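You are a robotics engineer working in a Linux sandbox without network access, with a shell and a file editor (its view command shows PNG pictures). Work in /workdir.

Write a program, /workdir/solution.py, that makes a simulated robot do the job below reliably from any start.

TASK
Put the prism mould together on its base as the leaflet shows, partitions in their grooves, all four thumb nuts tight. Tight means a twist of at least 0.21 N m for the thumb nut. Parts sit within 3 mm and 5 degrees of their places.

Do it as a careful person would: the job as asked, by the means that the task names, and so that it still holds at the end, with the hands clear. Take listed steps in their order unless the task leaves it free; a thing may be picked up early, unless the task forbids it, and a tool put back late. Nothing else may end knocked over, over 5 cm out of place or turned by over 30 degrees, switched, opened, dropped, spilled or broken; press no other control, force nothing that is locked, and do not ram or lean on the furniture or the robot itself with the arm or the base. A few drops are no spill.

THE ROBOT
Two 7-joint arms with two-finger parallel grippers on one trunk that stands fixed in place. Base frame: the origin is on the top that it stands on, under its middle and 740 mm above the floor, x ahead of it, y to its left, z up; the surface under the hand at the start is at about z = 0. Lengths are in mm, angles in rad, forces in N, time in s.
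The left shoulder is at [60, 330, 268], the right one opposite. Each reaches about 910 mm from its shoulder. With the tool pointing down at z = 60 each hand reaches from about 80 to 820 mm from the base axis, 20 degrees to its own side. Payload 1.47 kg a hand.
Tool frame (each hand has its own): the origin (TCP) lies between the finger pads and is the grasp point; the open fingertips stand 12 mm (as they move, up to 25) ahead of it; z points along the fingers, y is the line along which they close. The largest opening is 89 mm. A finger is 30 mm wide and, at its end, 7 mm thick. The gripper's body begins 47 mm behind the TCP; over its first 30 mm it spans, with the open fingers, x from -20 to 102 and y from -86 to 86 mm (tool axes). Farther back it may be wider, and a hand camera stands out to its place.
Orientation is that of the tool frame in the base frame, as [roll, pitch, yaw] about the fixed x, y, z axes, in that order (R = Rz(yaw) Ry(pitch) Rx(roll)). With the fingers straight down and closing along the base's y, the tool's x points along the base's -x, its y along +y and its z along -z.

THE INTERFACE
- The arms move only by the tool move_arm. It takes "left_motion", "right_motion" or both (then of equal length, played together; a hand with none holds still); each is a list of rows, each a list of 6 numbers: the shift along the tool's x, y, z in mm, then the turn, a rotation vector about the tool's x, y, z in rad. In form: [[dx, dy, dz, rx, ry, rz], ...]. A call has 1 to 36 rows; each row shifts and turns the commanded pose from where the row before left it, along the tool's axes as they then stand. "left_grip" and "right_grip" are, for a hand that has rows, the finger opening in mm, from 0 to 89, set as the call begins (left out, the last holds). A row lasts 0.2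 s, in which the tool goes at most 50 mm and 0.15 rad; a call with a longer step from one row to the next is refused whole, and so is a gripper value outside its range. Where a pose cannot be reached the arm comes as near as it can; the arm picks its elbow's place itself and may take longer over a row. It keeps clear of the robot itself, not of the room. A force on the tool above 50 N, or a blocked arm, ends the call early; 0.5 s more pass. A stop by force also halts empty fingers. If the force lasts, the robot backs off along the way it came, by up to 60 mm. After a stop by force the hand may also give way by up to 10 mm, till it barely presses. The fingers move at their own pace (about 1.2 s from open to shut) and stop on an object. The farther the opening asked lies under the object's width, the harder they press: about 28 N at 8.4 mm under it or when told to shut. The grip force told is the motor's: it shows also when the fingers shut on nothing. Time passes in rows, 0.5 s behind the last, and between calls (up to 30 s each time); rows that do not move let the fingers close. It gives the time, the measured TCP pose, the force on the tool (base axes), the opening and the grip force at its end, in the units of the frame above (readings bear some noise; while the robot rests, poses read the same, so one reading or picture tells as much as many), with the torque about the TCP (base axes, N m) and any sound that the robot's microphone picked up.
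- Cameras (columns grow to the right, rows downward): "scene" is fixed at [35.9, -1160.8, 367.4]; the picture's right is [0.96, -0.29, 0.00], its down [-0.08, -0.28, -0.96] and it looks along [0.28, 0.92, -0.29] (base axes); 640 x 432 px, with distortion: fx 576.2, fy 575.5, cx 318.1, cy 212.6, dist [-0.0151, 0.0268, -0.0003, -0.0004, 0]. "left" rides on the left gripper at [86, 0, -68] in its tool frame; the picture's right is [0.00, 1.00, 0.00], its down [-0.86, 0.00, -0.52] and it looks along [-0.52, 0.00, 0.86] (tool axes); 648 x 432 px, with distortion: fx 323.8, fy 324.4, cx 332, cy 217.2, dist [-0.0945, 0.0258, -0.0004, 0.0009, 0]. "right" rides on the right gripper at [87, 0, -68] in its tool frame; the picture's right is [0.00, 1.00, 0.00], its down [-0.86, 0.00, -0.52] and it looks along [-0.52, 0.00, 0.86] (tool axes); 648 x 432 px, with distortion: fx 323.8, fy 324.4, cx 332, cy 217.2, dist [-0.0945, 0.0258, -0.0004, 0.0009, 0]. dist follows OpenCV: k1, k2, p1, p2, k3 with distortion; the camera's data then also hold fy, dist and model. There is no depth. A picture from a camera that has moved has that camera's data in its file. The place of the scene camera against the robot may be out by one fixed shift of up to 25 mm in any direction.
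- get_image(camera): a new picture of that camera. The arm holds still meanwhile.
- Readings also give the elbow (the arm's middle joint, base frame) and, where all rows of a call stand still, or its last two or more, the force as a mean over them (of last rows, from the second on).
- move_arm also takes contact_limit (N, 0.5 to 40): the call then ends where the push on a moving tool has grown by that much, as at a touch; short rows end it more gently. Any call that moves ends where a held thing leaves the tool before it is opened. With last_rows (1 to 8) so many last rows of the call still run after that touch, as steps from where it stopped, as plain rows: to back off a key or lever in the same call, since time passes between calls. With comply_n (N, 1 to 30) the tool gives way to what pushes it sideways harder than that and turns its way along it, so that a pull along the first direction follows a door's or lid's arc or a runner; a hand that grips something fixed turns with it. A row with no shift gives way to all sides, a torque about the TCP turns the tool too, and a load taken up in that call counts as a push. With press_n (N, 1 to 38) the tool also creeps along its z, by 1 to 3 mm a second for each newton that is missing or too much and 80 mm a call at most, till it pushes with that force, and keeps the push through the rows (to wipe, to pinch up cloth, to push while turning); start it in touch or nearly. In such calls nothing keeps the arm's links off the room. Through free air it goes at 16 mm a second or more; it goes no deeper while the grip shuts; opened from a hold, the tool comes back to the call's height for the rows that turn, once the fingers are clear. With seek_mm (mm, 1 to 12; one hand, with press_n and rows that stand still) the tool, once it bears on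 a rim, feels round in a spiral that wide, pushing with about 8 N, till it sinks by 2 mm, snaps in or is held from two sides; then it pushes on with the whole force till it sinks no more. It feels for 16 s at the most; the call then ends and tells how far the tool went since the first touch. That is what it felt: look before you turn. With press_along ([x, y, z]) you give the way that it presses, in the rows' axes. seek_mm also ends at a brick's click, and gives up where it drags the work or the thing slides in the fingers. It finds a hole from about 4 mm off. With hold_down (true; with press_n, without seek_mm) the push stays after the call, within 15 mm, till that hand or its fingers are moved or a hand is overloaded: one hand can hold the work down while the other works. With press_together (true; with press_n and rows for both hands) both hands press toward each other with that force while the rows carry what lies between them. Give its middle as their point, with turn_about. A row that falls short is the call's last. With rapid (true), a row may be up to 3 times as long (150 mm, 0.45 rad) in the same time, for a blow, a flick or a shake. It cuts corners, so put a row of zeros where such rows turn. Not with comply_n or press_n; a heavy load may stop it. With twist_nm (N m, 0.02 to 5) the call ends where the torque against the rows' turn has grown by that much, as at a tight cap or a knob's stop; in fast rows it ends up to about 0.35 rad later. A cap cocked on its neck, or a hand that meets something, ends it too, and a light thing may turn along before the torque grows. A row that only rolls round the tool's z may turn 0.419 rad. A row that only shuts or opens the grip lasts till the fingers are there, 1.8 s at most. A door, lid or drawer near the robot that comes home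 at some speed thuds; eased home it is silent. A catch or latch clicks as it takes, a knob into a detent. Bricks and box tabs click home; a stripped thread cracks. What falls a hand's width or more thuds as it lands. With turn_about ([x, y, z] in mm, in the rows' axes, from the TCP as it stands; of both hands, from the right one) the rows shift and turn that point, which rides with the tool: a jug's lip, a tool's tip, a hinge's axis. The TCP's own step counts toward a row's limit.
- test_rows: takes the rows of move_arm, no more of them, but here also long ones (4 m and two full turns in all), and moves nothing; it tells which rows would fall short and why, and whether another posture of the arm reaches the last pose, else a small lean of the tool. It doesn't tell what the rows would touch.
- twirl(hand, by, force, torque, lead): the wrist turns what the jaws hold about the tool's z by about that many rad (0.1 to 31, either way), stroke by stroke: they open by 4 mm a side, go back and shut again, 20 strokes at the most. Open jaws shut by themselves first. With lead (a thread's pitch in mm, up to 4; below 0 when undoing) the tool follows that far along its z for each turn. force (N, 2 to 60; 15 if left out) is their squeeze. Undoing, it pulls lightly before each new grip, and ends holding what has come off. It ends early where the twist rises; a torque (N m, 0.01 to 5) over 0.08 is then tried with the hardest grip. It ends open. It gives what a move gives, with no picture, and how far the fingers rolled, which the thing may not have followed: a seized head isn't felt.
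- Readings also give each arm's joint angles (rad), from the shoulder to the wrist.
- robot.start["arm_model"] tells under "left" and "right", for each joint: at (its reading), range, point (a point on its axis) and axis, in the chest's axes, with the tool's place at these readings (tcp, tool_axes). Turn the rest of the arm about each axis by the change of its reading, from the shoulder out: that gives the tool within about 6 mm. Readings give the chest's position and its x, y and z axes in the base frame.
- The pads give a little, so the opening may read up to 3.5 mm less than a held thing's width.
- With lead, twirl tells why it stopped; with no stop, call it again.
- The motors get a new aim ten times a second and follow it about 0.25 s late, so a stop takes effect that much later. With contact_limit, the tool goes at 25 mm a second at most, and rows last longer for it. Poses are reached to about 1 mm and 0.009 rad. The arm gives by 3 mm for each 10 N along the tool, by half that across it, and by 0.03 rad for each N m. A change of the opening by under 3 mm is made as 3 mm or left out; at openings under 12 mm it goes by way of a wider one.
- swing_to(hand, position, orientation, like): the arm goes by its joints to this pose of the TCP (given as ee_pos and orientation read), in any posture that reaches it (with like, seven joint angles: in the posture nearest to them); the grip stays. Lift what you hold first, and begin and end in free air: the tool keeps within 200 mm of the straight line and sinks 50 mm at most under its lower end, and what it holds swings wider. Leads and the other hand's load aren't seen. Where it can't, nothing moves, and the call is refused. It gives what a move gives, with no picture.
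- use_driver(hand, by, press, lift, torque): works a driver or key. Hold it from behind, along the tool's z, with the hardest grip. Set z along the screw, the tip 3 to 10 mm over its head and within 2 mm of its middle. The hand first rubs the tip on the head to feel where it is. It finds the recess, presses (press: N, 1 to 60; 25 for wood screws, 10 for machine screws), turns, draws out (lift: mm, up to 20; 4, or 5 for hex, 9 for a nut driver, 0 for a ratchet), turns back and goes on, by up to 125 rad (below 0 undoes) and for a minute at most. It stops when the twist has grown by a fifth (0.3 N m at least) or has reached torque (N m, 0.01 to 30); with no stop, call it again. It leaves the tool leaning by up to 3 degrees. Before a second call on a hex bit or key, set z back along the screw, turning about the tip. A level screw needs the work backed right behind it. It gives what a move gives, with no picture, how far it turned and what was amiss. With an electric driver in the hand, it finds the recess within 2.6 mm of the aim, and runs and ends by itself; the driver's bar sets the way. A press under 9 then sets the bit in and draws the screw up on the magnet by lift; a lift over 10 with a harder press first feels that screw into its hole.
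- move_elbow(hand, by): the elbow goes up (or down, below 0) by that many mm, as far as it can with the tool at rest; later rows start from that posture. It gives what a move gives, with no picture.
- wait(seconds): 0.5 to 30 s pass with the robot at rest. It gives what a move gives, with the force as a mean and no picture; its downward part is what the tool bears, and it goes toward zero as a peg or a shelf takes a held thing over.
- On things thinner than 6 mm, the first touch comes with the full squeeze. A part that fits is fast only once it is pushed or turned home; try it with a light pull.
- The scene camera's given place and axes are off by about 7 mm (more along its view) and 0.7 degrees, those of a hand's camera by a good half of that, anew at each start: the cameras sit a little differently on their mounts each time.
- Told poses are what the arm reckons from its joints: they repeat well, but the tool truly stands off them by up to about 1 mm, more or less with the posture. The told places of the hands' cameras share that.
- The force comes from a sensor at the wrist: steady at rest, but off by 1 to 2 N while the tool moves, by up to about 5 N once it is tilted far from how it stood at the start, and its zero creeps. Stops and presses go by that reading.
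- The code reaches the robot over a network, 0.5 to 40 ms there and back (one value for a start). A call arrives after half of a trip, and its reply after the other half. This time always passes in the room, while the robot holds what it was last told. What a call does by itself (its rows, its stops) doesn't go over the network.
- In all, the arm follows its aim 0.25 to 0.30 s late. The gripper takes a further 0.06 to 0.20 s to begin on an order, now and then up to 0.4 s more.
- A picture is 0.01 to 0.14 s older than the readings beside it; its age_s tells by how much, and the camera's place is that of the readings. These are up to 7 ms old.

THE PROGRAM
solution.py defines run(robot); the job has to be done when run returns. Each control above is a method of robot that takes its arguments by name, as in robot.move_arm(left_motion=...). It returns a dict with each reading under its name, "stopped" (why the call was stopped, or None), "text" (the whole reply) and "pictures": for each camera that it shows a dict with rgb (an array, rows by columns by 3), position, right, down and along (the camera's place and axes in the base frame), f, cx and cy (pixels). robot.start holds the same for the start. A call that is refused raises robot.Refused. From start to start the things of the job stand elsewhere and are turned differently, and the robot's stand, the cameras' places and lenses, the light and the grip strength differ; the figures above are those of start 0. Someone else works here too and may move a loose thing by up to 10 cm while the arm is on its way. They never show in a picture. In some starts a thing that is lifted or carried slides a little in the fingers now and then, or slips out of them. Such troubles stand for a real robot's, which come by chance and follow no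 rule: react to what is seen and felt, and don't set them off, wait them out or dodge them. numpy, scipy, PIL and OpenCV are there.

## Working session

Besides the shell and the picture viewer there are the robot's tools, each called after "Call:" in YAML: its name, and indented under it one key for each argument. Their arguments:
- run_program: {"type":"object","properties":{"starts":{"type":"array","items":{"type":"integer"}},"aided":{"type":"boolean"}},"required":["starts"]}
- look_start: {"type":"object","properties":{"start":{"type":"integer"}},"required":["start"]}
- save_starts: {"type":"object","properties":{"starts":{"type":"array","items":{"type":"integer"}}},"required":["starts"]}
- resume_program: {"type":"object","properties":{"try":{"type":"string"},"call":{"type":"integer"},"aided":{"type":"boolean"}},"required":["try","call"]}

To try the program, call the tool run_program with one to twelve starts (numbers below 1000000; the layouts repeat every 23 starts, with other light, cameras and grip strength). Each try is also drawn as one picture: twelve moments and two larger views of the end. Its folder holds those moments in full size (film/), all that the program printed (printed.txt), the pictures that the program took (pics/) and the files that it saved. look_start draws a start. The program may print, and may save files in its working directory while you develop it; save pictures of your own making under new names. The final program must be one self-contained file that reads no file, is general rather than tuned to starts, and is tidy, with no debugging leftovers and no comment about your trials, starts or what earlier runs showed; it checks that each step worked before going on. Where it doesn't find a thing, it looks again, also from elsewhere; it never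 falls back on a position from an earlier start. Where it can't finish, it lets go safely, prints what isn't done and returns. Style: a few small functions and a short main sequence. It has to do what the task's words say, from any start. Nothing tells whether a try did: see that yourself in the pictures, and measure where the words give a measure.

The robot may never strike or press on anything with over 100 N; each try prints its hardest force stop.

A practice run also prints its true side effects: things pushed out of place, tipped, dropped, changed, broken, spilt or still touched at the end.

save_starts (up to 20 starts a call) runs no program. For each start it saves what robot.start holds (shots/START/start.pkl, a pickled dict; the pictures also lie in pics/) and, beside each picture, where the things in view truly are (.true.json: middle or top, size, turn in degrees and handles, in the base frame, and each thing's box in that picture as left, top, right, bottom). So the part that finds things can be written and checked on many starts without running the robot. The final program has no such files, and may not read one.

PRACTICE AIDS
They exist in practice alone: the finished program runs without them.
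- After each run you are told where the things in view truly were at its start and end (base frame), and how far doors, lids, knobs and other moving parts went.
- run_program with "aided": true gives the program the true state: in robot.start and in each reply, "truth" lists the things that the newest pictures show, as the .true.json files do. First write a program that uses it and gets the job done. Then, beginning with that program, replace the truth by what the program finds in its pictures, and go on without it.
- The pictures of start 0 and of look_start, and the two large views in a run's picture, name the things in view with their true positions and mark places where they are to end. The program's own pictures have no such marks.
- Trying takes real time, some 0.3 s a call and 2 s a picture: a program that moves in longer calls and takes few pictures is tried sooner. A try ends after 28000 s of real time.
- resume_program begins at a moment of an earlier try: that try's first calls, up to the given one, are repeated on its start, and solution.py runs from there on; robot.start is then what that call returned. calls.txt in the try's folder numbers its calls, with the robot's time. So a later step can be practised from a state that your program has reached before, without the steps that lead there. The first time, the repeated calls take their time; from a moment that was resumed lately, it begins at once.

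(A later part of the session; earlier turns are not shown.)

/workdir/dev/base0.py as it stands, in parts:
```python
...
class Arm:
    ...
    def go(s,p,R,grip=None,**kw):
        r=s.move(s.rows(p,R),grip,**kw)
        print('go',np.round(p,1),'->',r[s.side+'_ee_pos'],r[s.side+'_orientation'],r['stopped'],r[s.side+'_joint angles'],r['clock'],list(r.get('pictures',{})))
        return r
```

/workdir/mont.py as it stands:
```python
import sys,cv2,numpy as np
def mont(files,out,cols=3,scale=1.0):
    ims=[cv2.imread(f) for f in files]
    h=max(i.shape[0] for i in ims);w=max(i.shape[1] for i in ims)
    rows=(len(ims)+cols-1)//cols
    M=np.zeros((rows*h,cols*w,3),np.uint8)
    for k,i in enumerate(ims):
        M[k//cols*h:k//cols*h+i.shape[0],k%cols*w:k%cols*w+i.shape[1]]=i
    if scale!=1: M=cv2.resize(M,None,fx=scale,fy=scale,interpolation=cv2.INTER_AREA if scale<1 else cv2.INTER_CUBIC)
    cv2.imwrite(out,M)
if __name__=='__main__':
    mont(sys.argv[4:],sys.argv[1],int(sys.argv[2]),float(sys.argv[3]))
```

```bash
cd /workdir; cut -c1-900 runs/005_start0/printed.txt | head -46; python3 -c "
import pickle,cv2
S=pickle.load(open('runs/005_start0/S.pkl','rb'))
from mont import *
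fs=[]
for i,s in enumerate(S):
    cv2.imwrite(f'v/s{i}.png',s['pic']['rgb'][...,::-1])
print([(i,s['tag']) for i,s in enumerate(S)])
mont([f'v/s{i}.png' for i in (0,2,3,5,7,8,9,11,12)],'v/a.png',3,1)
"
```

```text
go [350 250 350] -> [350.0, 250.2, 350.1] [3.142, 0.0, 3.142] None [0.279, -0.597, -0.007, 2.227, -0.003, 1.513, -2.868] 2.7 []
go [ 330 -500  300] -> [329.8, -501.1, 300.0] [-3.142, -0.002, 3.14] None [-1.227, -0.642, 0.497, 2.325, 0.293, 1.407, 2.278] 5.6 []
{'stopped': None, 'text': 'right hand would fall short: row 2, 3 (row 2: the arm is stretched; short by 70.0 mm and 0.0 rad; another posture of the arm reaches the last pose)', 'right hand would fall short': 'row 2, 3 (row 2: the arm is stretched; short by 70.0 mm and 0.0 rad; another posture of the arm reaches the last pose)', 'pictures': {}}
{'stopped': None, 'text': 'right hand would fall short: row 1 (row 1: joint 2, 4, 7 at its end (1 is at the shoulder); short by 97.0 mm and 0.0 rad; no clear posture reaches the last pose from here)', 'right hand would fall short': 'row 1 (row 1: joint 2, 4, 7 at its end (1 is at the shoulder); short by 97.0 mm and 0.0 rad; no clear posture reaches the last pose from here)', 'pictures': {}}
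{'stopped': None, 'text': 'every row is in reach', 'every row is in reach': '', 'pictures': {}}
zero [330.2, -500.3, 300.2] [-3.142, -0.002, -3.141] 7.1 0.8524878025054932
zero [330.1, -500.4, 300.1] [-3.142, -0.002, 3.14] 7.8 0.4276738166809082
zero [330.1, -500.4, 300.1] [-3.142, -0.002, 3.14] 8.6 0.4249093532562256
zero [330.1, -500.4, 300.1] [-3.142, -0.002, 3.14] 9.3 0.41846776008605957
small [330.1, -500.4, 300.1] [-3.142, -0.002, 3.14] 10.0 0.3998982906341553
small [330.1, -500.4, 300.1] [-3.142, -0.002, 3.14] 10.8 0.4443514347076416
small [329.1, -500.0, 300.1] [-3.142, -0.002, 3.14] 11.5 0.6328160762786865
small [329.2, -500.0, 300.1] [3.142, -0.002, 3.131] 12.2 0.445157527923584
small [329.2, -500.0, 300.1] [3.142, -0.002, 3.131] 12.9 0.4190549850463867
small [327.8, -500.6, 300.0] [3.142, -0.002, 3.131] 13.7 0.44380807876586914
go [ 300 -400  250] -> [300.0, -399.5, 249.8] [-3.14, 0.002, -2.841] None [-0.976, -0.956, 0.506, 2.618, 0.412, 1.428, 2.112] 14.8 []
go [ 300 -400  250] -> [300.5, -399.3, 249.7] [3.14, 0.002, -2.843] None [-0.977, -0.953, 0.506, 2.616, 0.414, 1.428, 2.114] 15.5 []
go [ 300 -400  250] -> [300.2, -400.4, 250.8] [3.14, 0.002, -2.843] None [-0.979, -0.951, 0.503, 2.613, 0.41, 1.429, 2.112] 16.2 []
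go [ 300 -400  250] -> [300.3, -400.5, 249.7] [-3.136, -0.003, -2.843] None [-0.977, -0.955, 0.51, 2.616, 0.408, 1.424, 2.117] 16.9 []
go [ 300 -400  250] -> [299.2, -400.3, 249.5] [3.14, 0.002, -2.843] None [-0.977, -0.956, 0.503, 2.618, 0.412, 1.428, 2.112] 17.7 []
go [ 300 -400  250] -> [300.7, -399.6, 250.6] [3.135, -0.005, -2.834] None [-0.977, -0.942, 0.506, 2.608, 0.407, 1.433, 2.11] 18.4 []
grip 89 89.0 0.0 19.1
grip 70 70.1 0.0 20.2
grip 50 49.9 0.0 21.4
grip 30 30.1 0.1 22.7
grip 20 19.8 0.0 23.7
grip 10 9.9 0.1 24.6
grip 0 0.0 22.6 25.8
go [ 330 -150  300] -> [330.7, -149.7, 299.2] [-3.138, 0.007, 3.137] None [-0.867, -1.143, 0.853, 2.25, 0.773, 1.77, 2.92] 29.6 []
go [330 130 200] -> [334.7, 158.2, 237.6] [-2.946, 0.733, 2.072] None [1.573, -2.023, -1.11, 2.793, -1.185, 1.405, -3.067] 33.0 []
go [ 330 -150  300] -> [330.0, -150.6, 300.6] [3.137, 0.002, -1.567] None [-0.513, -0.829, 0.759, 2.283, 0.534, 1.538, 1.602] 36.0 []
go [ 330 -150  300] -> [329.6, -149.2, 299.3] [-3.136, 0.002, 3.14] None [-0.869, -1.143, 0.853, 2.248, 0.771, 1.775, 2.918] 42.5 []
go [350 250 350] -> [350.4, 248.8, 350.8] [3.136, -0.003, 3.141] None [1.62, -1.023, -0.724, 2.161, -0.623, 1.822, -2.126] 45.1 []
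go [ 330 -320  260] -> [330.3, -320.1, 259.1] [3.135, -0.401, -3.133] None [-1.213, -0.726, 0.963, 2.244, 0.396, 1.756, 2.628] 48.3 []
go [ 330 -300  240] -> [330.5, -300.0, 240.2] [-3.137, -0.302, -2.243] None [-0.812, -0.829, 0.852, 2.44, 0.319, 1.48, 1.991] 50.3 []
go [ 330 -350  240] -> [329.5, -349.6, 240.4] [3.141, -0.3, 2.234] None [-1.59, -1.079, 0.927, 2.375, 0.752, 1.897, 3.04] 53.4 []
go [ 310 -340  230] -> [311.6, -341.4, 230.8] [-3.135, -0.113, 1.583] None [-2.253, -2.019, 0.569, 2.452, 0.977, 2.641, 3.063] 55.1 []
go [ 280 -320  190] -> [292.0, -328.6, 206.5] [3.1, 0.014, 2.517] None [-1.712, -1.918, 0.74, 2.656, 1.0, 2.26, 2.501] 57.3 []
go [ 310 -300  230] -> [292.1, -328.6, 206.6] [3.102, 0.014, 2.515] None [-1.712, -1.92, 0.738, 2.656, 1.0, 2.26, 2.503] 58.0 []
go [ 380 -320  200] -> [380.8, -320.2, 200.2] [3.14, -0.698, -3.136] None [-1.969, -1.449, 1.281, 1.888, 0.752, 2.253, 2.098] 60.0 []
go [270 -40 120] -> [274.1, -49.0, 122.8] [3.14, -0.508, 3.14] None [-1.065, -1.105, 1.461, 2.19, 1.079, 1.894, 3.042] 63.3 []
go [270  30  75] -> [270.0, 30.5, 74.2] [-3.138, -0.3, -2.84] None [-0.941, -1.087, 1.635, 2.103, 1.133, 1.58, 3.018] 64.4 []
go [ 260 -100   75] -> [260.2, -99.2, 74.8] [-3.14, -0.298, -2.843] None [-0.789, -1.072, 1.464, 2.482, 1.059, 1.52, 2.773] 66.3 []
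go [250  10  90] -> [250.1, 9.6, 90.7] [3.136, -0.304, -1.842] None [-0.737, -0.929, 1.651, 2.171, 0.806, 1.363, 2.285] 68.4 []
go [400 -50 150] -> [399.1, -50.5, 149.9] [3.138, -0.398, -3.138] None [-1.426, -0.972, 1.607, 1.866, 0.969, 1.773, 3.058] 71.8 []
go [350 -50 100] -> [349.8, -50.3, 100.2] [3.138, -0.4, 3.138] None [-1.257, -1.009, 1.616, 2.077, 1.049, 1.674, 3.044] 72.8 []
[(0, 'grip89'), (1, 'grip70'), (2, 'grip50'), (3, 'grip30'), (4, 'grip20'), (5, 'grip10'), (6, 'grip0'), (7, 'side'), (8, 'front89'), (9, 'front50'), (10, 'front28'), (11, 'front12'), (12, 'side12'), (13, 'base'), (14, 'base'), (15, 'base'), (16, 'base'), (17, 'base'), (18, 'base'), (19, 'base'), (20, 'plate'), (21, 'plate'), (22, 'plate'), (23, 'plate'), (24, 'plate'), (25, 'plate'), (26, 'hop'), (27, 'hop'), (28, 'hop'), (29, 'hop'), (30, 'hop'), (31, 'hop'), (32, 'hop'), (33, 'hop'), (34, 'hop')]
```

View /workdir/v/a.png

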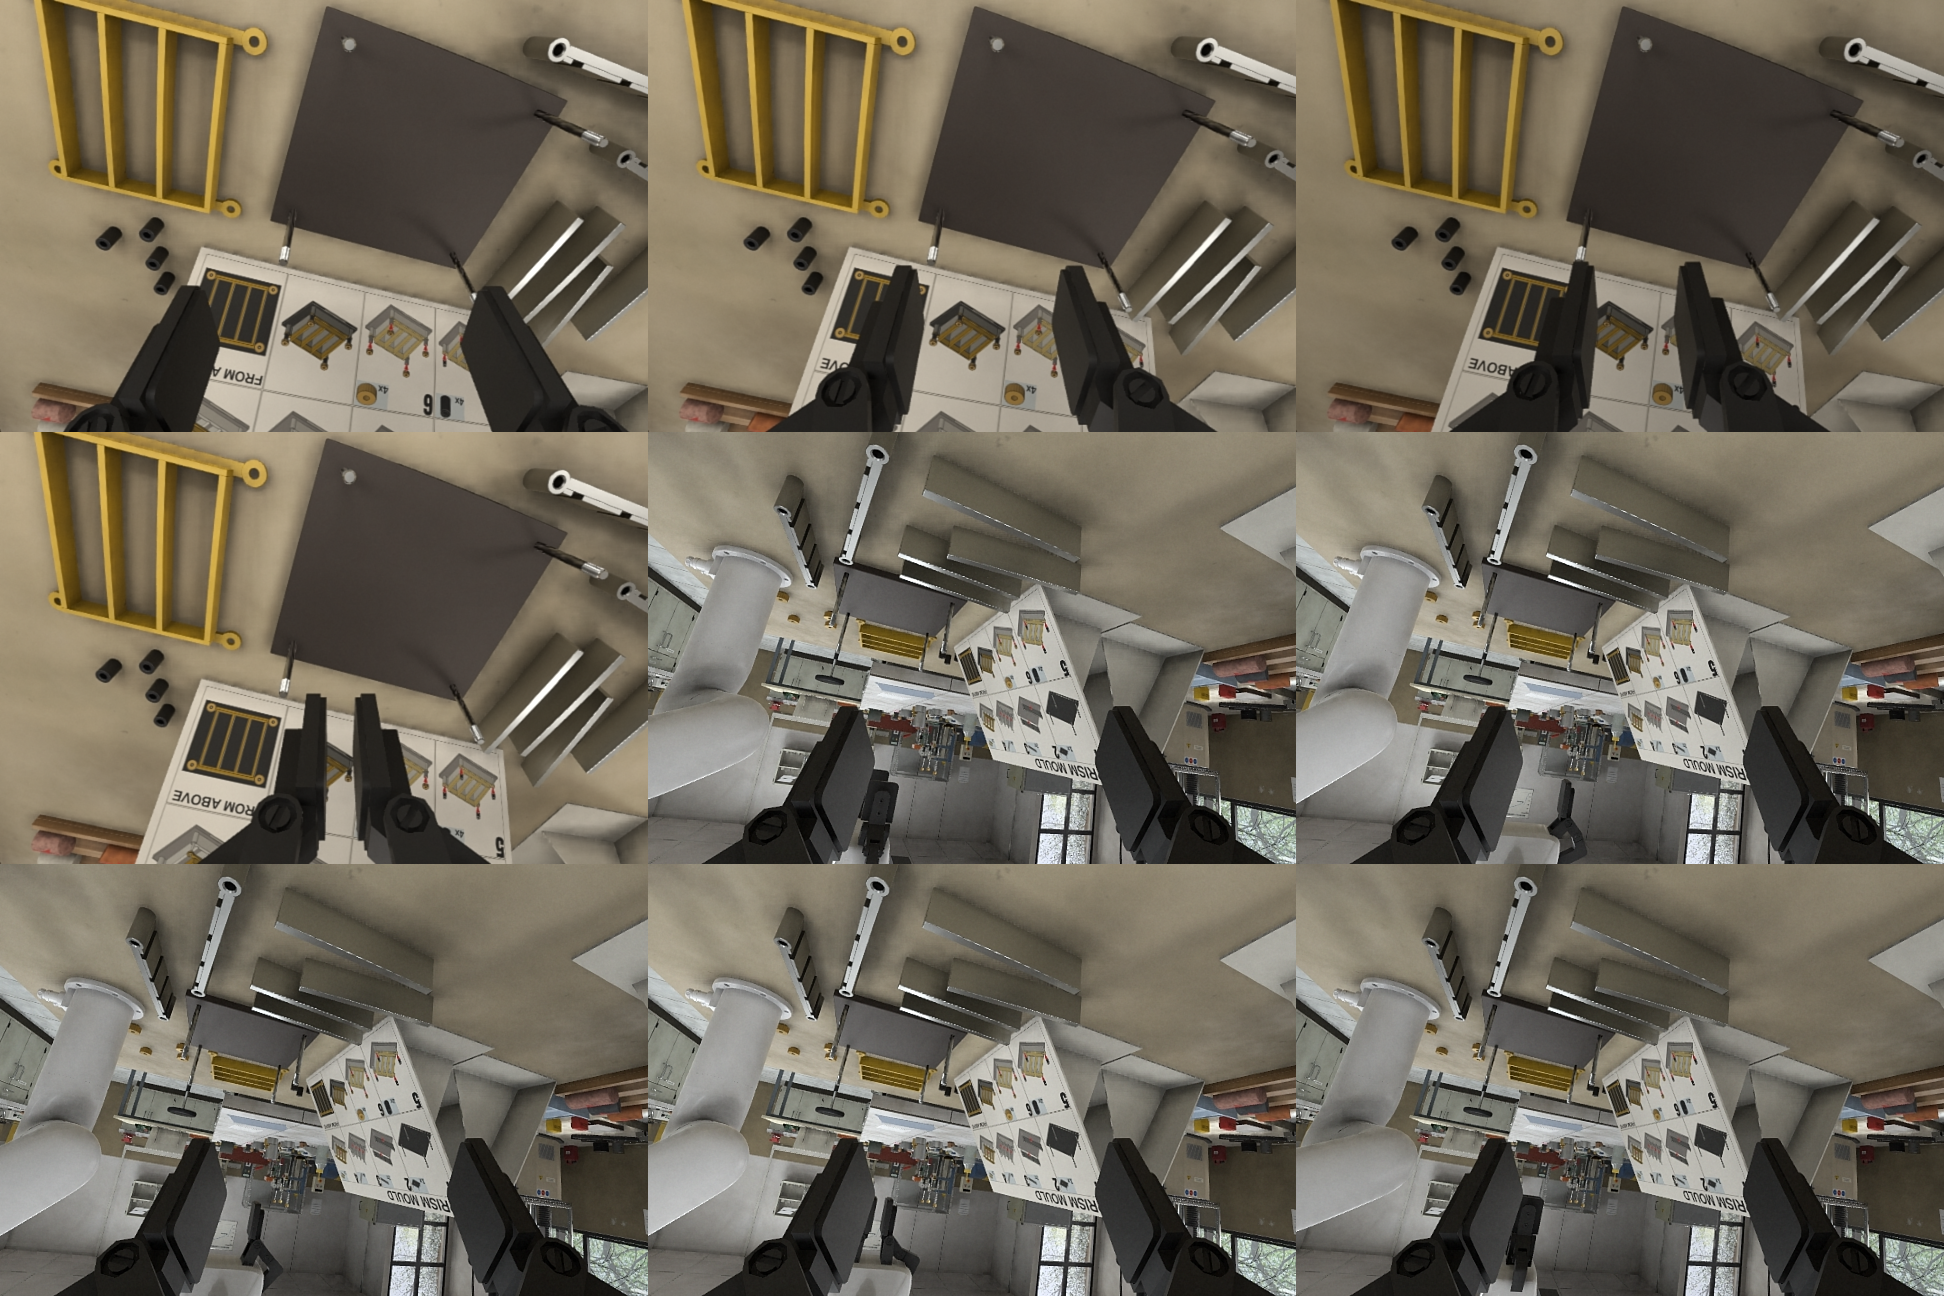

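```bash
cd /workdir; cat > dev/kin0.py <<'E'
import numpy as np,pickle
from scipy.spatial.transform import Rotation as Rot
def rot(v): return Rot.from_rotvec(v).as_matrix()
class Kin:
    def __init__(s,start,side):
        m=start['arm_model'][side]; C=np.array(start['chest axes']).T; c=np.array(start['chest position'])
        s.q0=np.array(m['at']); s.lim=np.array(m['range']); s.p=np.array(m['point'])@C.T+c; s.a=np.array(m['axis'])@C.T; s.a/=np.linalg.norm(s.a,axis=1)[:,None]
        s.tcp=C@m['tcp']+c; s.R=C@np.array(m['tool_axes']).T
    def fk(s,q):
        R=np.eye(3);t=np.zeros(3);P=[];A=[]
        for i in range(7):
            p=R@s.p[i]+t;a=R@s.a[i];P.append(p);A.append(a)
            Q=rot(a*(q[i]-s.q0[i])); R=Q@R; t=Q@(t-p)+p
        return R@s.tcp+t,R@s.R,np.array(P),np.array(A)
E
cat > t1.py <<'E'
import sys;sys.path.insert(0,'dev')
from kin0 import *
import re
st=pickle.load(open('shots/0/start.pkl','rb'))
k=Kin(st,'right')
print(np.round(k.fk(np.zeros(7))[2],1),np.round(k.fk(np.zeros(7))[3],2),k.fk(np.zeros(7))[:2])
for f in ['runs/004_start0/printed.txt','runs/005_start0/printed.txt']:
  for l in open(f):
    m=re.match(r'go .*-> (\[.*?\]) (\[.*?\]) None (\[.*?\])',l)
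    if m:
        p,o,q=map(eval,m.groups()); 
        if p[1]>100: continue
        t,R,P,A=k.fk(q)
        sh=P[1];w=P[5];u=(w-sh)/np.linalg.norm(w-sh);e=P[3]-sh;e-=u*(e@u);up=np.array([0,0,1])-u*u[2];up/=np.linalg.norm(up)
        sw=np.arctan2(np.cross(up,e)@u,up@e)
        print(p,np.round(t-p,1),q,'elbow',np.round(P[3]),'swivel %.2f'%sw)
E
python3 t1.py
```

```text
[[  60.1 -330.   268.1]
 [  60.1 -330.   268.1]
 [  60.1 -330.   561.2]
 [ 112.6 -330.   561.1]
 [  35.  -330.   903.7]
 [  35.  -330.   903.7]
 [ -41.  -330.  1000.7]] [[ 0.  0.  1.]
 [-0.  1.  0.]
 [-0. -0.  1.]
 [ 0.  1.  0.]
 [ 0.  0.  1.]
 [ 0.  1.  0.]
 [-0. -0.  1.]] (array([ -41.02377138, -330.06411476, 1150.47848319]), array([[-1.00000344e+00, -1.13534440e-04, -2.47586024e-05],
       [ 1.11735739e-04, -1.00000184e+00, -4.45970132e-05],
       [-2.32236486e-05, -4.79997910e-05,  1.00000240e+00]]))
[329.0, -600.6, 330.0] [ 0.1 -0.2  0.1] [-1.285, -0.365, 0.41, 2.079, 0.143, 1.401, 2.22] elbow [  63. -267.  559.] swivel -0.20
[400.9, -379.7, 329.9] [ 0.3  0.1 -0.1] [-1.025, -0.799, 0.585, 2.328, 0.522, 1.363, 2.51] elbow [  -8. -162.  504.] swivel -0.69
[440.6, -220.1, 290.0] [-0.1  0.2 -0.1] [-0.927, -0.913, 0.911, 2.323, 0.752, 1.269, 2.822] elbow [ -34. -135.  473.] swivel -0.97
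[440.4, -380.6, 229.6] [ 0.3  0.3 -0.2] [-1.091, -0.712, 0.822, 2.519, 0.716, 1.007, 2.445] elbow [  18. -166.  513.] swivel -0.63
[419.0, -198.9, 180.7] [-0.1  0.2 -0.4] [-0.813, -0.909, 1.114, 2.571, 0.929, 1.0, 2.834] elbow [ -55. -140.  466.] swivel -0.91
[331.4, -350.1, 230.0] [0.1 0.  0.1] [-1.147, -0.599, 0.923, 2.325, 0.309, 1.602, 2.674] elbow [  41. -186.  528.] swivel -0.58
[299.7, -299.1, 169.4] [0.  0.3 0.3] [-0.869, -0.897, 0.866, 2.662, 0.581, 1.424, 2.679] elbow [ -44. -146.  477.] swivel -0.80
[230.3, -101.6, 160.9] [-0.2 -0.2 -0. ] [-0.599, -1.299, 1.098, 2.546, 1.014, 1.791, 3.063] elbow [-141. -136.  370.] swivel -1.35
[229.6, -99.9, 99.9] [ 0.2 -0.3  0.2] [-0.511, -1.178, 1.321, 2.58, 1.021, 1.524, 2.402] elbow [-147. -156.  392.] swivel -1.20
[320.1, -73.2, 132.5] [-0.2 -0.1 -0.1] [-0.904, -1.068, 1.379, 2.295, 0.988, 1.559, 2.716] elbow [ -55. -100.  418.] swivel -1.13
[338.3, -351.0, 249.5] [-0.2  0.4 -0.1] [-1.246, -0.906, 0.869, 2.384, 0.527, 1.625, 2.459] elbow [  31. -118.  475.] swivel -0.92
[341.0, -579.9, 149.6] [ 0.   0.3 -0.2] [-2.145, -0.257, 1.47, 2.281, 0.066, 1.124, 2.395] elbow [ 142. -300.  553.] swivel -0.27
[480.4, -579.8, 80.8] [-0.5 -0.1 -0.4] [-2.786, -0.62, 2.178, 1.939, 0.45, 1.058, 2.316] elbow [ 258. -303.  489.] swivel -0.50
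[200.1, -559.5, 77.0] [ 0.3 -0.7  0.6] [-2.051, -0.497, 1.084, 2.738, 0.546, 0.937, 2.688] elbow [ 156. -247.  537.] swivel -0.45
[329.8, -501.1, 300.0] [-0.4 -0.1  0.2] [-1.227, -0.642, 0.497, 2.325, 0.293, 1.407, 2.278] elbow [  37. -191.  530.] swivel -0.44
[300.0, -399.5, 249.8] [-0.2  0.3 -0.4] [-0.976, -0.956, 0.506, 2.618, 0.412, 1.428, 2.112] elbow [ -38. -139.  475.] swivel -0.68
[300.5, -399.3, 249.7] [ 0.   0.2 -0.1] [-0.977, -0.953, 0.506, 2.616, 0.414, 1.428, 2.114] elbow [ -38. -140.  475.] swivel -0.68
[300.2, -400.4, 250.8] [ 0.1 -0.  -0.1] [-0.979, -0.951, 0.503, 2.613, 0.41, 1.429, 2.112] elbow [ -37. -140.  476.] swivel -0.68
[300.3, -400.5, 249.7] [0.2 0.2 0.1] [-0.977, -0.955, 0.51, 2.616, 0.408, 1.424, 2.117] elbow [ -38. -139.  475.] swivel -0.69
[299.2, -400.3, 249.5] [0.5 0.4 0.3] [-0.977, -0.956, 0.503, 2.618, 0.412, 1.428, 2.112] elbow [ -38. -139.  475.] swivel -0.68
[300.7, -399.6, 250.6] [-0.2  0.3 -0.4] [-0.977, -0.942, 0.506, 2.608, 0.407, 1.433, 2.11] elbow [ -36. -142.  478.] swivel -0.67
[330.7, -149.7, 299.2] [-0.2  0.3  0. ] [-0.867, -1.143, 0.853, 2.25, 0.773, 1.77, 2.92] elbow [ -73. -112.  421.] swivel -1.32
[330.0, -150.6, 300.6] [0.1 0.  0.6] [-0.513, -0.829, 0.759, 2.283, 0.534, 1.538, 1.602] elbow [ -88. -205.  494.] swivel -0.84
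[329.6, -149.2, 299.3] [ 0.2 -0.5  0.1] [-0.869, -1.143, 0.853, 2.248, 0.771, 1.775, 2.918] elbow [ -73. -112.  421.] swivel -1.32
[330.3, -320.1, 259.1] [0.2 0.1 0.2] [-1.213, -0.726, 0.963, 2.244, 0.396, 1.756, 2.628] elbow [  40. -154.  507.] swivel -0.77
[330.5, -300.0, 240.2] [-0.   0.2 -0. ] [-0.812, -0.829, 0.852, 2.44, 0.319, 1.48, 1.991] elbow [ -44. -163.  492.] swivel -0.80
[329.5, -349.6, 240.4] [ 0.3  0.4 -0.2] [-1.59, -1.079, 0.927, 2.375, 0.752, 1.897, 3.04] elbow [107. -87. 434.] swivel -1.16
[311.6, -341.4, 230.8] [0.2 0.1 0.4] [-2.253, -2.019, 0.569, 2.452, 0.977, 2.641, 3.063] elbow [ 261. -128.  181.] swivel -2.46
[292.0, -328.6, 206.5] [0.6 0.1 0.1] [-1.712, -1.918, 0.74, 2.656, 1.0, 2.26, 2.501] elbow [136. -49. 205.] swivel -2.14
[292.1, -328.6, 206.6] [0.6 0.1 0.4] [-1.712, -1.92, 0.738, 2.656, 1.0, 2.26, 2.503] elbow [136. -49. 204.] swivel -2.14
[380.8, -320.2, 200.2] [-0.1 -0.2 -0.2] [-1.969, -1.449, 1.281, 1.888, 0.752, 2.253, 2.098] elbow [218. -83. 319.] swivel -1.63
[274.1, -49.0, 122.8] [0.3 0.1 0.3] [-1.065, -1.105, 1.461, 2.19, 1.079, 1.894, 3.042] elbow [-20. -78. 405.] swivel -1.17
[270.0, 30.5, 74.2] [ 0.2 -0.1  0.4] [-0.941, -1.087, 1.635, 2.103, 1.133, 1.58, 3.018] elbow [-51. -88. 401.] swivel -1.11
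[260.2, -99.2, 74.8] [ 0.6 -0.2  0.3] [-0.789, -1.072, 1.464, 2.482, 1.059, 1.52, 2.773] elbow [ -82. -113.  413.] swivel -1.10
[250.1, 9.6, 90.7] [0.6 0.1 0.3] [-0.737, -0.929, 1.651, 2.171, 0.806, 1.363, 2.285] elbow [ -80. -132.  440.] swivel -0.95
[399.1, -50.5, 149.9] [ 0.5 -0.3  0. ] [-1.426, -0.972, 1.607, 1.866, 0.969, 1.773, 3.058] elbow [ 77. -82. 432.] swivel -1.04
[349.8, -50.3, 100.2] [ 0.1  0.1 -0.1] [-1.257, -1.009, 1.616, 2.077, 1.049, 1.674, 3.044] elbow [ 33. -77. 422.] swivel -1.04
[331.0, -319.3, 250.0] [ 0.4 -0.1  0.3] [-1.031, -1.082, 0.738, 2.538, 0.635, 1.552, 2.503] elbow [ -33. -106.  440.] swivel -1.04
[360.2, -579.8, 169.8] [0.2 0.4 0.4] [-2.539, -0.396, 1.881, 2.037, 0.063, 1.381, 2.403] elbow [ 194. -299.  532.] swivel -0.40
[348.8, -600.6, 130.4] [-0.1  0.1  0.1] [-2.599, -0.48, 1.749, 2.154, 0.438, 1.244, 2.733] elbow [ 210. -300.  524.] swivel -0.49
[341.3, -619.9, 130.4] [ 0.6 -0.   0.6] [-2.698, -0.897, 1.546, 2.115, 0.935, 1.557, 3.061] elbow [ 289. -279.  452.] swivel -0.95
[289.8, -509.6, 100.2] [-0.1  0.3 -0.2] [-1.93, -0.853, 1.363, 2.576, 0.677, 1.183, 1.979] elbow [ 183. -148.  469.] swivel -0.87
[289.7, -660.7, 69.7] [0.5 0.3 0.3] [-2.686, -0.792, 1.768, 2.265, 0.642, 1.023, 1.784] elbow [ 276. -281.  467.] swivel -0.78
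[520.5, -599.4, 59.4] [ 0.1 -0.1  0.2] [-2.848, -1.075, 2.03, 1.496, 0.668, 1.443, 2.248] elbow [ 331. -297.  387.] swivel -0.91
[518.7, -620.9, 60.1] [-0.4 -0.3  0.2] [-2.873, -1.04, 1.953, 1.634, 0.955, 1.393, 2.803] elbow [ 326. -307.  400.] swivel -0.93
[200.1, -569.3, 120.3] [-0.1  0.6  0.1] [-2.426, -0.834, 1.351, 2.477, 0.614, 1.398, 2.344] elbow [ 252. -231.  473.] swivel -0.86
[200.0, -569.4, 50.4] [-0.1 -0.1  0.2] [-2.478, -0.819, 1.543, 2.601, 0.82, 1.141, 2.285] elbow [ 260. -240.  469.] swivel -0.83
```

```bash
cd /workdir; cat > t2.py <<'E'
import sys;sys.path.insert(0,'dev')
from kin0 import *
import re
st=pickle.load(open('shots/0/start.pkl','rb'))
k=Kin(st,'right')
def step(q,p,R,W=np.ones(7)):
    for it in range(4):
        t,Rq,P,A=k.fk(q)
        J=np.vstack([np.cross(A,t-P).T/300,A.T])
        e=np.r_[(p-t)/300,Rot.from_matrix(R@Rq.T).as_rotvec()]
        q=q+W*(J.T@np.linalg.solve((J*W)@J.T+1e-6*np.eye(6),e))
    return q,np.linalg.svd(J)[2][-1]
for f in ['runs/004_start0/printed.txt','runs/005_start0/printed.txt']:
  q=np.array(st['right_joint angles'])
  for l in open(f):
    m=re.match(r'go .*-> (\[.*?\]) (\[.*?\]) None (\[.*?\])',l)
    if m:
        p,o,q1=map(eval,m.groups()); q1=np.array(q1)
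        if p[1]>100: continue
        t0,R0,_,_=k.fk(q); t1,R1,_,_=k.fk(q1); rv=Rot.from_matrix(R0.T@R1).as_rotvec()
        qq=q.copy()
        for s in np.linspace(0,1,21)[1:]:
            qq,n=step(qq,t0+s*(t1-t0),R0@rot(rv*s))
        print(np.round(np.linalg.norm(t1-t0)),np.round(q1,2),np.round(qq-q1,2))
        q=q1
E
python3 t2.py
```

```text
292.0 [-1.28 -0.36  0.41  2.08  0.14  1.4   2.22] [-0. -0.  0. -0.  0.  0. -0.]
233.0 [-1.02 -0.8   0.58  2.33  0.52  1.36  2.51] [-0. -0.  0. -0.  0.  0. -0.]
169.0 [-0.93 -0.91  0.91  2.32  0.75  1.27  2.82] [ 0.01  0.01 -0.    0.   -0.01 -0.01  0.01]
171.0 [-1.09 -0.71  0.82  2.52  0.72  1.01  2.44] [-0. -0.  0. -0.  0.  0. -0.]
189.0 [-0.81 -0.91  1.11  2.57  0.93  1.    2.83] [-0.   -0.01  0.   -0.    0.    0.   -0.  ]
182.0 [-1.15 -0.6   0.92  2.33  0.31  1.6   2.67] [ 0.  0. -0.  0. -0. -0.  0.]
85.0 [-0.87 -0.9   0.87  2.66  0.58  1.42  2.68] [-0. -0.  0. -0.  0.  0. -0.]
209.0 [-0.6  -1.3   1.1   2.55  1.01  1.79  3.06] [ 0.11  0.18 -0.02  0.02 -0.09 -0.16  0.09]
61.0 [-0.51 -1.18  1.32  2.58  1.02  1.52  2.4 ] [-0.01 -0.04  0.   -0.    0.02  0.03 -0.02]
99.0 [-0.9  -1.07  1.38  2.3   0.99  1.56  2.72] [-0.01 -0.05 -0.01 -0.    0.03  0.04 -0.02]
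302.0 [-1.25 -0.91  0.87  2.38  0.53  1.62  2.46] [ 0.  0. -0.  0. -0. -0.  0.]
250.0 [-2.14 -0.26  1.47  2.28  0.07  1.12  2.4 ] [ 0.02  0.03 -0.01  0.   -0.03 -0.    0.03]
155.0 [-2.79 -0.62  2.18  1.94  0.45  1.06  2.32] [ 0. -0. -0. -0.  0.  0. -0.]
280.0 [-2.05 -0.5   1.08  2.74  0.55  0.94  2.69] [-0.01 -0.    0.01 -0.    0.01  0.   -0.  ]
349.0 [-1.23 -0.64  0.5   2.33  0.29  1.41  2.28] [-0.01 -0.    0.01 -0.    0.01  0.   -0.01]
118.0 [-0.98 -0.96  0.51  2.62  0.41  1.43  2.11] [ 0.01  0.   -0.01  0.   -0.01 -0.    0.01]
1.0 [-0.98 -0.95  0.51  2.62  0.41  1.43  2.11] [-0. -0.  0. -0.  0.  0. -0.]
2.0 [-0.98 -0.95  0.5   2.61  0.41  1.43  2.11] [-0. -0.  0. -0.  0.  0. -0.]
1.0 [-0.98 -0.96  0.51  2.62  0.41  1.42  2.12] [-0. -0.  0. -0.  0.  0. -0.]
1.0 [-0.98 -0.96  0.5   2.62  0.41  1.43  2.11] [ 0.  0. -0.  0. -0. -0.  0.]
1.0 [-0.98 -0.94  0.51  2.61  0.41  1.43  2.11] [-0. -0.  0. -0.  0.  0. -0.]
256.0 [-0.87 -1.14  0.85  2.25  0.77  1.77  2.92] [-0.01 -0.01  0.   -0.    0.01  0.01 -0.01]
2.0 [-0.51 -0.83  0.76  2.28  0.53  1.54  1.6 ] [-0. -0.  0. -0.  0.  0. -0.]
2.0 [-0.87 -1.14  0.85  2.25  0.77  1.78  2.92] [ 0.  0. -0.  0. -0. -0.  0.]
175.0 [-1.21 -0.73  0.96  2.24  0.4   1.76  2.63] [ 0.  0. -0.  0. -0. -0.  0.]
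28.0 [-0.81 -0.83  0.85  2.44  0.32  1.48  1.99] [ 0.  0. -0.  0. -0. -0.  0.]
49.0 [-1.59 -1.08  0.93  2.38  0.75  1.9   3.04] [ 0.19  0.19 -0.06  0.02 -0.1  -0.15  0.15]
22.0 [-2.25 -2.02  0.57  2.45  0.98  2.64  3.06] [ 0.7   0.57  0.24  0.11 -0.09 -0.68  0.53]
34.0 [-1.71 -1.92  0.74  2.66  1.    2.26  2.5 ] [-0.22 -0.15 -0.09 -0.03  0.01  0.2  -0.14]
0.0 [-1.71 -1.92  0.74  2.66  1.    2.26  2.5 ] [ 0.  0.  0.  0. -0. -0.  0.]
89.0 [-1.97 -1.45  1.28  1.89  0.75  2.25  2.1 ] [-0.02 -0.07 -0.04 -0.01  0.02  0.05 -0.05]
302.0 [-1.06 -1.1   1.46  2.19  1.08  1.89  3.04] [-0.17 -0.65 -0.27 -0.05  0.29  0.58 -0.2 ]
93.0 [-0.94 -1.09  1.64  2.1   1.13  1.58  3.02] [ 0.   -0.14 -0.06 -0.01  0.08  0.12 -0.04]
130.0 [-0.79 -1.07  1.46  2.48  1.06  1.52  2.77] [-0. -0. -0. -0.  0.  0. -0.]
111.0 [-0.74 -0.93  1.65  2.17  0.81  1.36  2.28] [ 0.   -0.09 -0.04 -0.01  0.07  0.07 -0.05]
171.0 [-1.43 -0.97  1.61  1.87  0.97  1.77  3.06] [-0.    0.03  0.02  0.   -0.02 -0.02  0.01]
70.0 [-1.26 -1.01  1.62  2.08  1.05  1.67  3.04] [ 0. -0. -0. -0.  0.  0. -0.]
309.0 [-1.03 -1.08  0.74  2.54  0.64  1.55  2.5 ] [-0. -0.  0. -0.  0.  0. -0.]
274.0 [-2.54 -0.4   1.88  2.04  0.06  1.38  2.4 ] [-0.16  0.12  0.2   0.   -0.12 -0.    0.1 ]
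46.0 [-2.6  -0.48  1.75  2.15  0.44  1.24  2.73] [-0.02  0.06  0.04  0.   -0.05 -0.02  0.05]
21.0 [-2.7  -0.9   1.55  2.12  0.94  1.56  3.06] [-0.01  0.33  0.14  0.03 -0.24 -0.23  0.18]
126.0 [-1.93 -0.85  1.36  2.58  0.68  1.18  1.98] [-0. -0.  0. -0.  0.  0. -0.]
154.0 [-2.69 -0.79  1.77  2.26  0.64  1.02  1.78] [-0.  0.  0.  0. -0. -0.  0.]
239.0 [-2.85 -1.08  2.03  1.5   0.67  1.44  2.25] [-0.01  0.01  0.01  0.   -0.01 -0.01  0.01]
22.0 [-2.87 -1.04  1.95  1.63  0.96  1.39  2.8 ] [-0.  0.  0.  0. -0. -0.  0.]
328.0 [-2.43 -0.83  1.35  2.48  0.61  1.4   2.34] [ 0.01  0.02 -0.    0.   -0.01 -0.01  0.01]
70.0 [-2.48 -0.82  1.54  2.6   0.82  1.14  2.28] [ 0.    0.01 -0.    0.   -0.01 -0.01  0.01]
```

```bash
cd /workdir; cat > dev/kin1.py <<'E'
import numpy as np,pickle
from scipy.spatial.transform import Rotation as Rot
def rot(v): return Rot.from_rotvec(v).as_matrix()
def down(yaw, lean=0.0):
    return (Rot.from_euler('z',yaw)*Rot.from_euler('y',lean)*Rot.from_euler('xyz',[np.pi,0,np.pi])).as_matrix()
class Kin:
    def __init__(s,start,side):
        m=start['arm_model'][side]; C=np.array(start['chest axes']).T; c=np.array(start['chest position'])
        s.q0=np.array(m['at']); s.lim=np.array(m['range']); s.p=np.array(m['point'])@C.T+c; s.a=np.array(m['axis'])@C.T; s.a/=np.linalg.norm(s.a,axis=1)[:,None]
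        s.tcp=C@m['tcp']+c; s.R=Rot.from_matrix(C@np.array(m['tool_axes']).T).as_matrix()
    def fk(s,q):
        q=np.atleast_2d(q);n=len(q);R=np.tile(np.eye(3),(n,1,1));t=np.zeros((n,3));P=[];A=[]
        for i in range(7):
            p=R@s.p[i]+t;a=R@s.a[i];P.append(p);A.append(a)
            Q=rot(a*(q[:,i]-s.q0[i])[:,None]); R=Q@R; t=np.einsum('nij,nj->ni',Q,t-p)+p
        return R@s.tcp+t,R@s.R,np.stack(P,1),np.stack(A,1)
    def ik(s,q,p,R,its=40):
        for it in range(its):
            t,Rq,P,A=s.fk(q)
            J=np.concatenate([np.cross(A,t[:,None]-P)/300,A],2).transpose(0,2,1)
            e=np.c_[(p-t)/300,Rot.from_matrix(R@Rq.transpose(0,2,1)).as_rotvec()]
            dq=np.einsum('nij,ni->nj',J,np.linalg.solve(J@J.transpose(0,2,1)+1e-4*np.eye(6),e[...,None])[...,0])
            q=q+dq/np.maximum(1,np.abs(dq).max(1)/0.5)[:,None]
        return q,np.linalg.norm(e,axis=1)
    def all(s,p,R,n=400,margin=0.12):
        q=np.random.default_rng(0).uniform(s.lim[:,0],s.lim[:,1],(n,7))
        q,e=s.ik(q,np.array(p,float),R)
        mid=s.lim.mean(1); q=(q-mid+np.pi)%(2*np.pi)+mid-np.pi
        return q[(e<1e-3)&(q>s.lim[:,0]+margin).all(1)&(q<s.lim[:,1]-margin).all(1)]
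E
cat > t3.py <<'E'
import sys,time;sys.path.insert(0,'dev')
from kin1 import *
np.set_printoptions(suppress=True,linewidth=200)
st=pickle.load(open('shots/0/start.pkl','rb'))
k=Kin(st,'right')
for name,p,R in [('nearplate',[224,-320,57],down(np.pi/2,0.2)),('nearstud',[224,-416,110],down(np.pi)),('partition',[310,-320,57],down(np.pi,0.2)),('partition0',[310,-320,57],down(0,0.2)),('nut',[84,-419,24],down(1.8)),('nut2',[86,-440,24],down(1.8)),('nut3',[137,-503,24],down(1.8))]:
    t=time.time();q=k.all(p,R,600); P=k.fk(q)[2]; print(name,len(q),time.time()-t)
    m=(P[:,3,2]>330)&(q[:,1]*np.sign(np.cos(q[:,2]))<9)
    q=q[m];P=P[m];o=np.argsort(q[:,6]); last=-9
    for i in o:
        if q[i,6]-last>0.45: last=q[i,6]; print('  ',np.round(q[i],2),np.round(P[i,3]),np.round(P[i,5]),round(np.linalg.norm(P[i,5]-P[i,1])))
E
python3 t3.py
```

```text
nearplate 117 0.07748579978942871
   [-1.43 -1.39  1.3   2.95 -1.93 -1.26 -2.8 ] [ 70. -40. 333.] [ 249. -341.  313.] 195
   [ 1.91  0.74 -1.92  2.86 -2.35 -0.73 -2.31] [  45. -139.  496.] [ 280. -321.  309.] 224
   [ 2.07  0.43 -1.92  2.79 -2.76 -0.57 -1.78] [  53. -214.  542.] [ 298. -287.  302.] 245
   [ 2.8   0.11 -2.39  2.77  2.93 -0.54 -0.98] [  77. -298.  564.] [ 287. -229.  290.] 249
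   [ 1.5  -0.17 -0.95  2.81  2.59 -0.61 -0.53] [ 101. -352.  562.] [ 262. -207.  286.] 238
   [ 1.93 -0.52 -1.26  2.89  2.21 -0.84 -0.04] [ 154. -436.  530.] [ 227. -197.  284.] 214
nearstud 103 0.0737147331237793
   [ 0.7  -0.5  -0.89  2.73  2.61 -0.82 -2.89] [   1. -433.  541.] [ 298. -397.  357.] 262
   [-2.08  0.89  2.08  2.8   2.27 -1.08 -2.42] [  -3. -536.  473.] [ 281. -366.  357.] 241
   [ 0.85  1.42 -2.01  2.87 -2.03 -1.54  1.09] [ 285. -146.  334.] [ 189. -484.  357.] 219
   [-1.96 -0.79  1.04  2.78 -2.33 -1.01  1.55] [ 174. -172.  493.] [ 222. -492.  357.] 246
   [-1.58 -0.45  0.84  2.71 -2.67 -0.8   2.01] [ 100. -234.  547.] [ 256. -485.  357.] 265
partition 101 0.07448101043701172
   [-2.49  0.09  2.61  2.67  2.93 -0.36 -2.83] [  90. -340.  564.] [ 332. -297.  313.] 278
   [-1.83  0.23  2.11  2.73  2.48 -0.41 -2.27] [  93. -380.  560.] [ 309. -262.  309.] 261
   [ 1.6  -0.5  -1.2   2.82  2.04 -0.61 -1.78] [ 113. -451.  535.] [ 276. -246.  302.] 235
   [-1.77 -1.38  1.41  2.88 -1.58 -1.42  1.6 ] [167. -60. 332.] [ 263. -396.  299.] 216
   [-1.39 -0.36  1.13  2.78 -2.24 -0.49  2.09] [  92. -239.  550.] [ 298. -386.  306.] 247
   [-1.13 -0.19  0.99  2.71 -2.62 -0.39  2.54] [  88. -286.  561.] [ 322. -363.  311.] 268
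partition0 205 0.07425856590270996
   [-2.55  0.29  2.54  2.83 -0.23  0.77 -2.93] [  41. -379.  561.] [ 286. -336.  314.] 231
   [-1.91  0.74  1.82  2.78 -0.84  1.04 -2.47] [  45. -524.  494.] [ 301. -368.  311.] 247
   [ 1.19  1.36 -1.61  2.5  -1.92 -1.48 -1.28] [216. -85. 331.] [ 380. -393.  295.] 327
   [ 1.07  0.64 -1.29  2.39 -2.41 -0.93 -0.79] [ 194. -192.  495.] [ 412. -374.  288.] 355
   [-2.54 -0.33  2.48  2.33 -2.87 -0.77 -0.28] [ 189. -281.  532.] [ 431. -341.  284.] 371
   [-0.48  0.32  0.59  2.33  2.92 -0.76  0.29] [ 191. -365.  533.] [ 430. -298.  284.] 372
   [-0.97  0.59  1.25  2.38  2.48 -0.89  0.79] [ 201. -448.  502.] [ 412. -266.  288.] 358
   [-1.12  1.14  1.56  2.47  2.04 -1.29  1.24] [ 224. -547.  389.] [ 383. -248.  294.] 334
   [-1.28 -1.16  1.41  2.73  1.11  1.39  2.32] [ 35. -60. 392.] [ 308. -264.  309.] 260
   [ 2.22  0.44 -2.09  2.81  0.53  0.85  2.77] [  35. -221.  544.] [ 290. -293.  313.] 237
nut 0 0.07697653770446777
nut2 33 0.07536172866821289
   [ 2.33  0.21  2.75  2.98  2.92 -0.36 -2.79] [  37. -334.  565.] [ 128. -503.  271.] 186
   [-0.33 -0.31 -0.71  3.02  2.62 -0.4  -2.33] [   2. -346.  560.] [ 152. -478.  271.] 174
   [ 0.71  0.34 -2.38  3.04 -2.55 -0.42  2.23] [ 130. -318.  557.] [  38. -499.  271.] 170
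   [ 1.18  0.22 -2.69  2.99 -2.87 -0.36  2.72] [  88. -322.  564.] [  71. -515.  271.] 185
nut3 80 0.07353925704956055
   [-2.29  0.1   1.24  2.72  2.89 -0.4  -2.63] [  66. -398.  558.] [ 188. -559.  271.] 263
   [ 0.62 -0.26 -1.55  2.77  2.52 -0.45 -2.16] [  31. -415.  552.] [ 208. -530.  271.] 249
   [-2.53  0.52  1.7   2.85  2.13 -0.62 -1.71] [ -24. -452.  526.] [ 213. -496.  271.] 226
   [ 0.17  1.23 -1.63  2.93 -1.7  -1.25  1.74] [ 340. -335.  370.] [  67. -532.  271.] 203
   [-2.91 -0.43  1.46  2.83 -2.24 -0.55  2.2 ] [ 185. -354.  537.] [  87. -561.  271.] 232
   [ 0.18  0.2  -1.52  2.75 -2.64 -0.43  2.68] [ 130. -370.  555.] [ 120. -577.  271.] 254
```

```bash
cd /workdir; cat dev/base0.py dev/kin1.py - > solution.py <<'E'
def run(robot):
    np.set_printoptions(suppress=True,linewidth=200,precision=2)
    a=Arm(robot,'right'); l=Arm(robot,'left'); k=Kin(robot.start,'right'); rng=np.random.default_rng(1); out=[]
    l.go([350,250,350],down(0))
    def swing(q):
        p,R,_,_=k.fk(q); t=time.time(); c=a.last['clock']; q0=a.last['right_joint angles']
        try:
            r=robot.swing_to(hand='right',position=[float(x) for x in p[0]],orientation=[float(x) for x in Rot.from_matrix(R[0]).as_euler('xyz')],like=[float(x) for x in q]); a.last=r
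            got=np.array(r['right_joint angles']); msg=r['stopped']
            print('ok',p[0].round(),q,'dev %.2f'%np.abs(got-q).max(),'dq %.2f'%np.abs(q-q0).max(),'t %.1f real %.1f'%(r['clock']-c,time.time()-t),msg, [x for x in r if x not in robot.start and 'allow' not in x])
        except robot.Refused as e:
            got=None;msg=str(e); print('REF',p[0].round(),q,msg)
        out.append((q0,q,got,msg))
    for i in range(40):
        az=-2.2+rng.uniform(-.15,.15); r=rng.uniform(90,230); z=rng.uniform(45,110)
        R=rot(np.r_[rng.normal(0,0.13,2),0])@down(rng.uniform(-np.pi,np.pi))
        q=k.all([60+r*np.cos(az),-330+r*np.sin(az),z],R,200,0.1)
        if not len(q): continue
        P=k.fk(q)[2]; q=q[P[:,3,2]>470]
        if not len(q): continue
        cur=np.array(a.last['right_joint angles']); o=np.argsort(np.abs(q-cur).sum(1))
        swing(q[o[rng.integers(min(len(o),6))]])
    pickle.dump(out,open('sw.pkl','wb'))
E
```

```text
(no output)
```

Call:
run_program:
  starts: [0]

```text
start 0: the program ran to its end; ended at 71 s after 40 calls; force stops 0; side effects: none; picture: runs/006_start0/film.png
truly, at the start (base frame, mm): grooved end plate middle [171.0, -157.0, 20.0], turned -88.0 degrees; grooved end plate middle [244.0, -36.0, 20.0], turned 82.0 degrees; mould partition middle [380.0, 31.0, 20.0], turned -94.0 degrees; mould partition middle [425.0, -41.0, 20.0], turned -85.0 degrees; mould partition middle [373.0, -86.0, 20.0], turned -96.0 degrees; mould partition middle [383.0, -137.0, 20.0], turned -95.0 degrees; filling hopper middle [338.0, -582.0, 13.0], turned -88.0 degrees; spacer sleeve middle [469.0, -567.0, 13.0], turned -101.0 degrees; spacer sleeve middle [550.0, -549.0, 13.0], turned -77.0 degrees; spacer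 sleeve middle [499.0, -618.0, 13.0], turned -89.0 degrees; spacer sleeve middle [511.0, -559.0, 13.0], turned -96.0 degrees; thumb nut middle [86.0, -440.0, 8.0], turned -81.0 degrees; thumb nut middle [178.0, -566.0, 8.0], turned -58.0 degrees; thumb nut middle [182.0, -489.0, 8.0], turned -69.0 degrees; thumb nut middle [85.0, -597.0, 8.0], turned -112.0 degrees; leaflet middle [579.0, -300.0, 133.0], turned -90.0 degrees
truly, at the end (base frame, mm): grooved end plate middle [171.0, -157.0, 20.0], turned -88.0 degrees; grooved end plate middle [244.0, -36.0, 20.0], turned 82.0 degrees; mould partition middle [380.0, 31.0, 20.0], turned -94.0 degrees; mould partition middle [425.0, -41.0, 20.0], turned -85.0 degrees; mould partition middle [373.0, -86.0, 20.0], turned -96.0 degrees; mould partition middle [383.0, -137.0, 20.0], turned -95.0 degrees; filling hopper middle [338.0, -582.0, 13.0], turned -88.0 degrees; spacer sleeve middle [469.0, -567.0, 13.0], turned -101.0 degrees; spacer sleeve middle [550.0, -549.0, 13.0], turned -77.0 degrees; spacer sleeve middle [499.0, -618.0, 13.0], turned -89.0 degrees; spacer sleeve middle [511.0, -559.0, 13.0], turned -96.0 degrees; thumb nut middle [86.0, -440.0, 8.0], turned -81.0 degrees; thumb nut middle [178.0, -566.0, 8.0], turned -58.0 degrees; thumb nut middle [182.0, -489.0, 8.0], turned -69.0 degrees; thumb nut middle [85.0, -597.0, 8.0], turned -112.0 degrees; tie bolt middle [360.0, 343.0, 98.0], turned -90.0 degrees
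3.04 -2.83 -0.34 -1.11] it found no way there; nothing moved
REF [ -27. -422.   95.] [-0.19  0.6  -2.32  2.87 -2.68 -0.81 -2.17] it found no way there; nothing moved
ok [ -24. -459.   83.] [-0.81  0.18 -1.51  2.62 -2.89 -0.81 -1.69] dev 0.08 dq 3.90 t 5.2 real 3.2 None []
REF [ -25. -443.   52.] [-2.81 -0.46  0.19  3.05 -2.69 -0.44 -1.87] it found no way there; nothing moved
ok [ -69. -516.   95.] [-0.7   0.64 -1.81  2.61 -2.36 -0.92  2.54] dev 0.05 dq 4.31 t 5.5 real 3.3 None []
ok [ -30. -493.   78.] [-0.85  0.86 -1.9   2.91 -2.01 -1.16 -1.93] dev 0.05 dq 4.43 t 5.7 real 3.6 None []
ok [ -57. -492.   64.] [-0.52  0.58 -1.99  2.82 -2.28 -0.71 -1.06] dev 0.01 dq 0.84 t 1.7 real 1.2 None []
REF [  -9. -459.   64.] [-2.58 -0.26  0.04  2.91 -2.77 -0.55 -2.19] it found no way there; nothing moved
ok [ -13. -455.  108.] [ 0.27  0.66 -2.51  2.88 -2.73 -0.78 -2.76] dev 0.01 dq 1.71 t 2.7 real 1.6 None []
REF [ -32. -442.  106.] [ 0.35  0.63 -2.39  2.86 -2.91 -0.72  2.36] it found no way there; nothing moved
ok [ -19. -449.   70.] [-2.77 -0.35  0.48  2.88 -2.87 -0.58 -2.5 ] dev 0.02 dq 3.04 t 4.3 real 2.6 None []
REF [  -1. -445.   94.] [-2.66 -0.55  0.72  2.87 -2.89 -0.71  1.54] it found no way there; nothing moved
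ok [ -86. -508.   62.] [-2.61 -0.38  0.37  2.91  0.24  0.79 -1.25] dev 0.09 dq 3.10 t 4.1 real 2.5 None []
REF [ -18. -447.   94.] [-0.79 -0.79 -0.64  3.05  2.35 -0.94  0.07] it found no way there; nothing moved
REF [ -22. -419.   82.] [-1.55 -0.5  -0.37  2.97  2.74 -0.69 -2.22] it found no way there; nothing moved
ok [ -36. -497.   84.] [-0.51 -0.7  -1.29  2.7   2.36 -0.91  0.43] dev 0.01 dq 2.17 t 3.4 real 2.0 None []
ok [ -18. -476.   95.] [-0.97 -0.35 -0.96  2.71  2.81 -0.76  1.29] dev 0.03 dq 0.87 t 1.7 real 1.2 None []
REF [ -62. -468.   82.] [ 1.96  0.43  2.19  2.76  2.65 -0.66  0.48] it found no way there; nothing moved
REF [ -68. -471.   63.] [ 2.37  0.62  1.83  2.75  2.36 -0.76  0.65] it found no way there; nothing moved
ok [ -49. -454.   74.] [-1.35 -0.51 -0.67  2.91  2.57 -0.61  2.91] dev 0.02 dq 1.59 t 2.6 real 1.5 None []
ok [ -51. -522.   46.] [-1.4  -0.18 -0.53  2.8   2.74 -0.31  0.99] dev 0.04 dq 1.90 t 2.8 real 1.7 None []
ok [ -11. -434.   62.] [-0.89  0.75 -1.88  2.93 -2.24 -1.    1.12] dev 0.00 dq 4.96 t 6.2 real 3.9 None []
REF [   7. -408.   73.] [ 0.46  0.44 -2.82  2.98 -2.92 -0.66 -1.85] it found no way there; nothing moved
REF [ -11. -403.   59.] [-0.59  0.52 -2.4   3.04 -2.5  -0.73  0.26] it found no way there; nothing moved
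```

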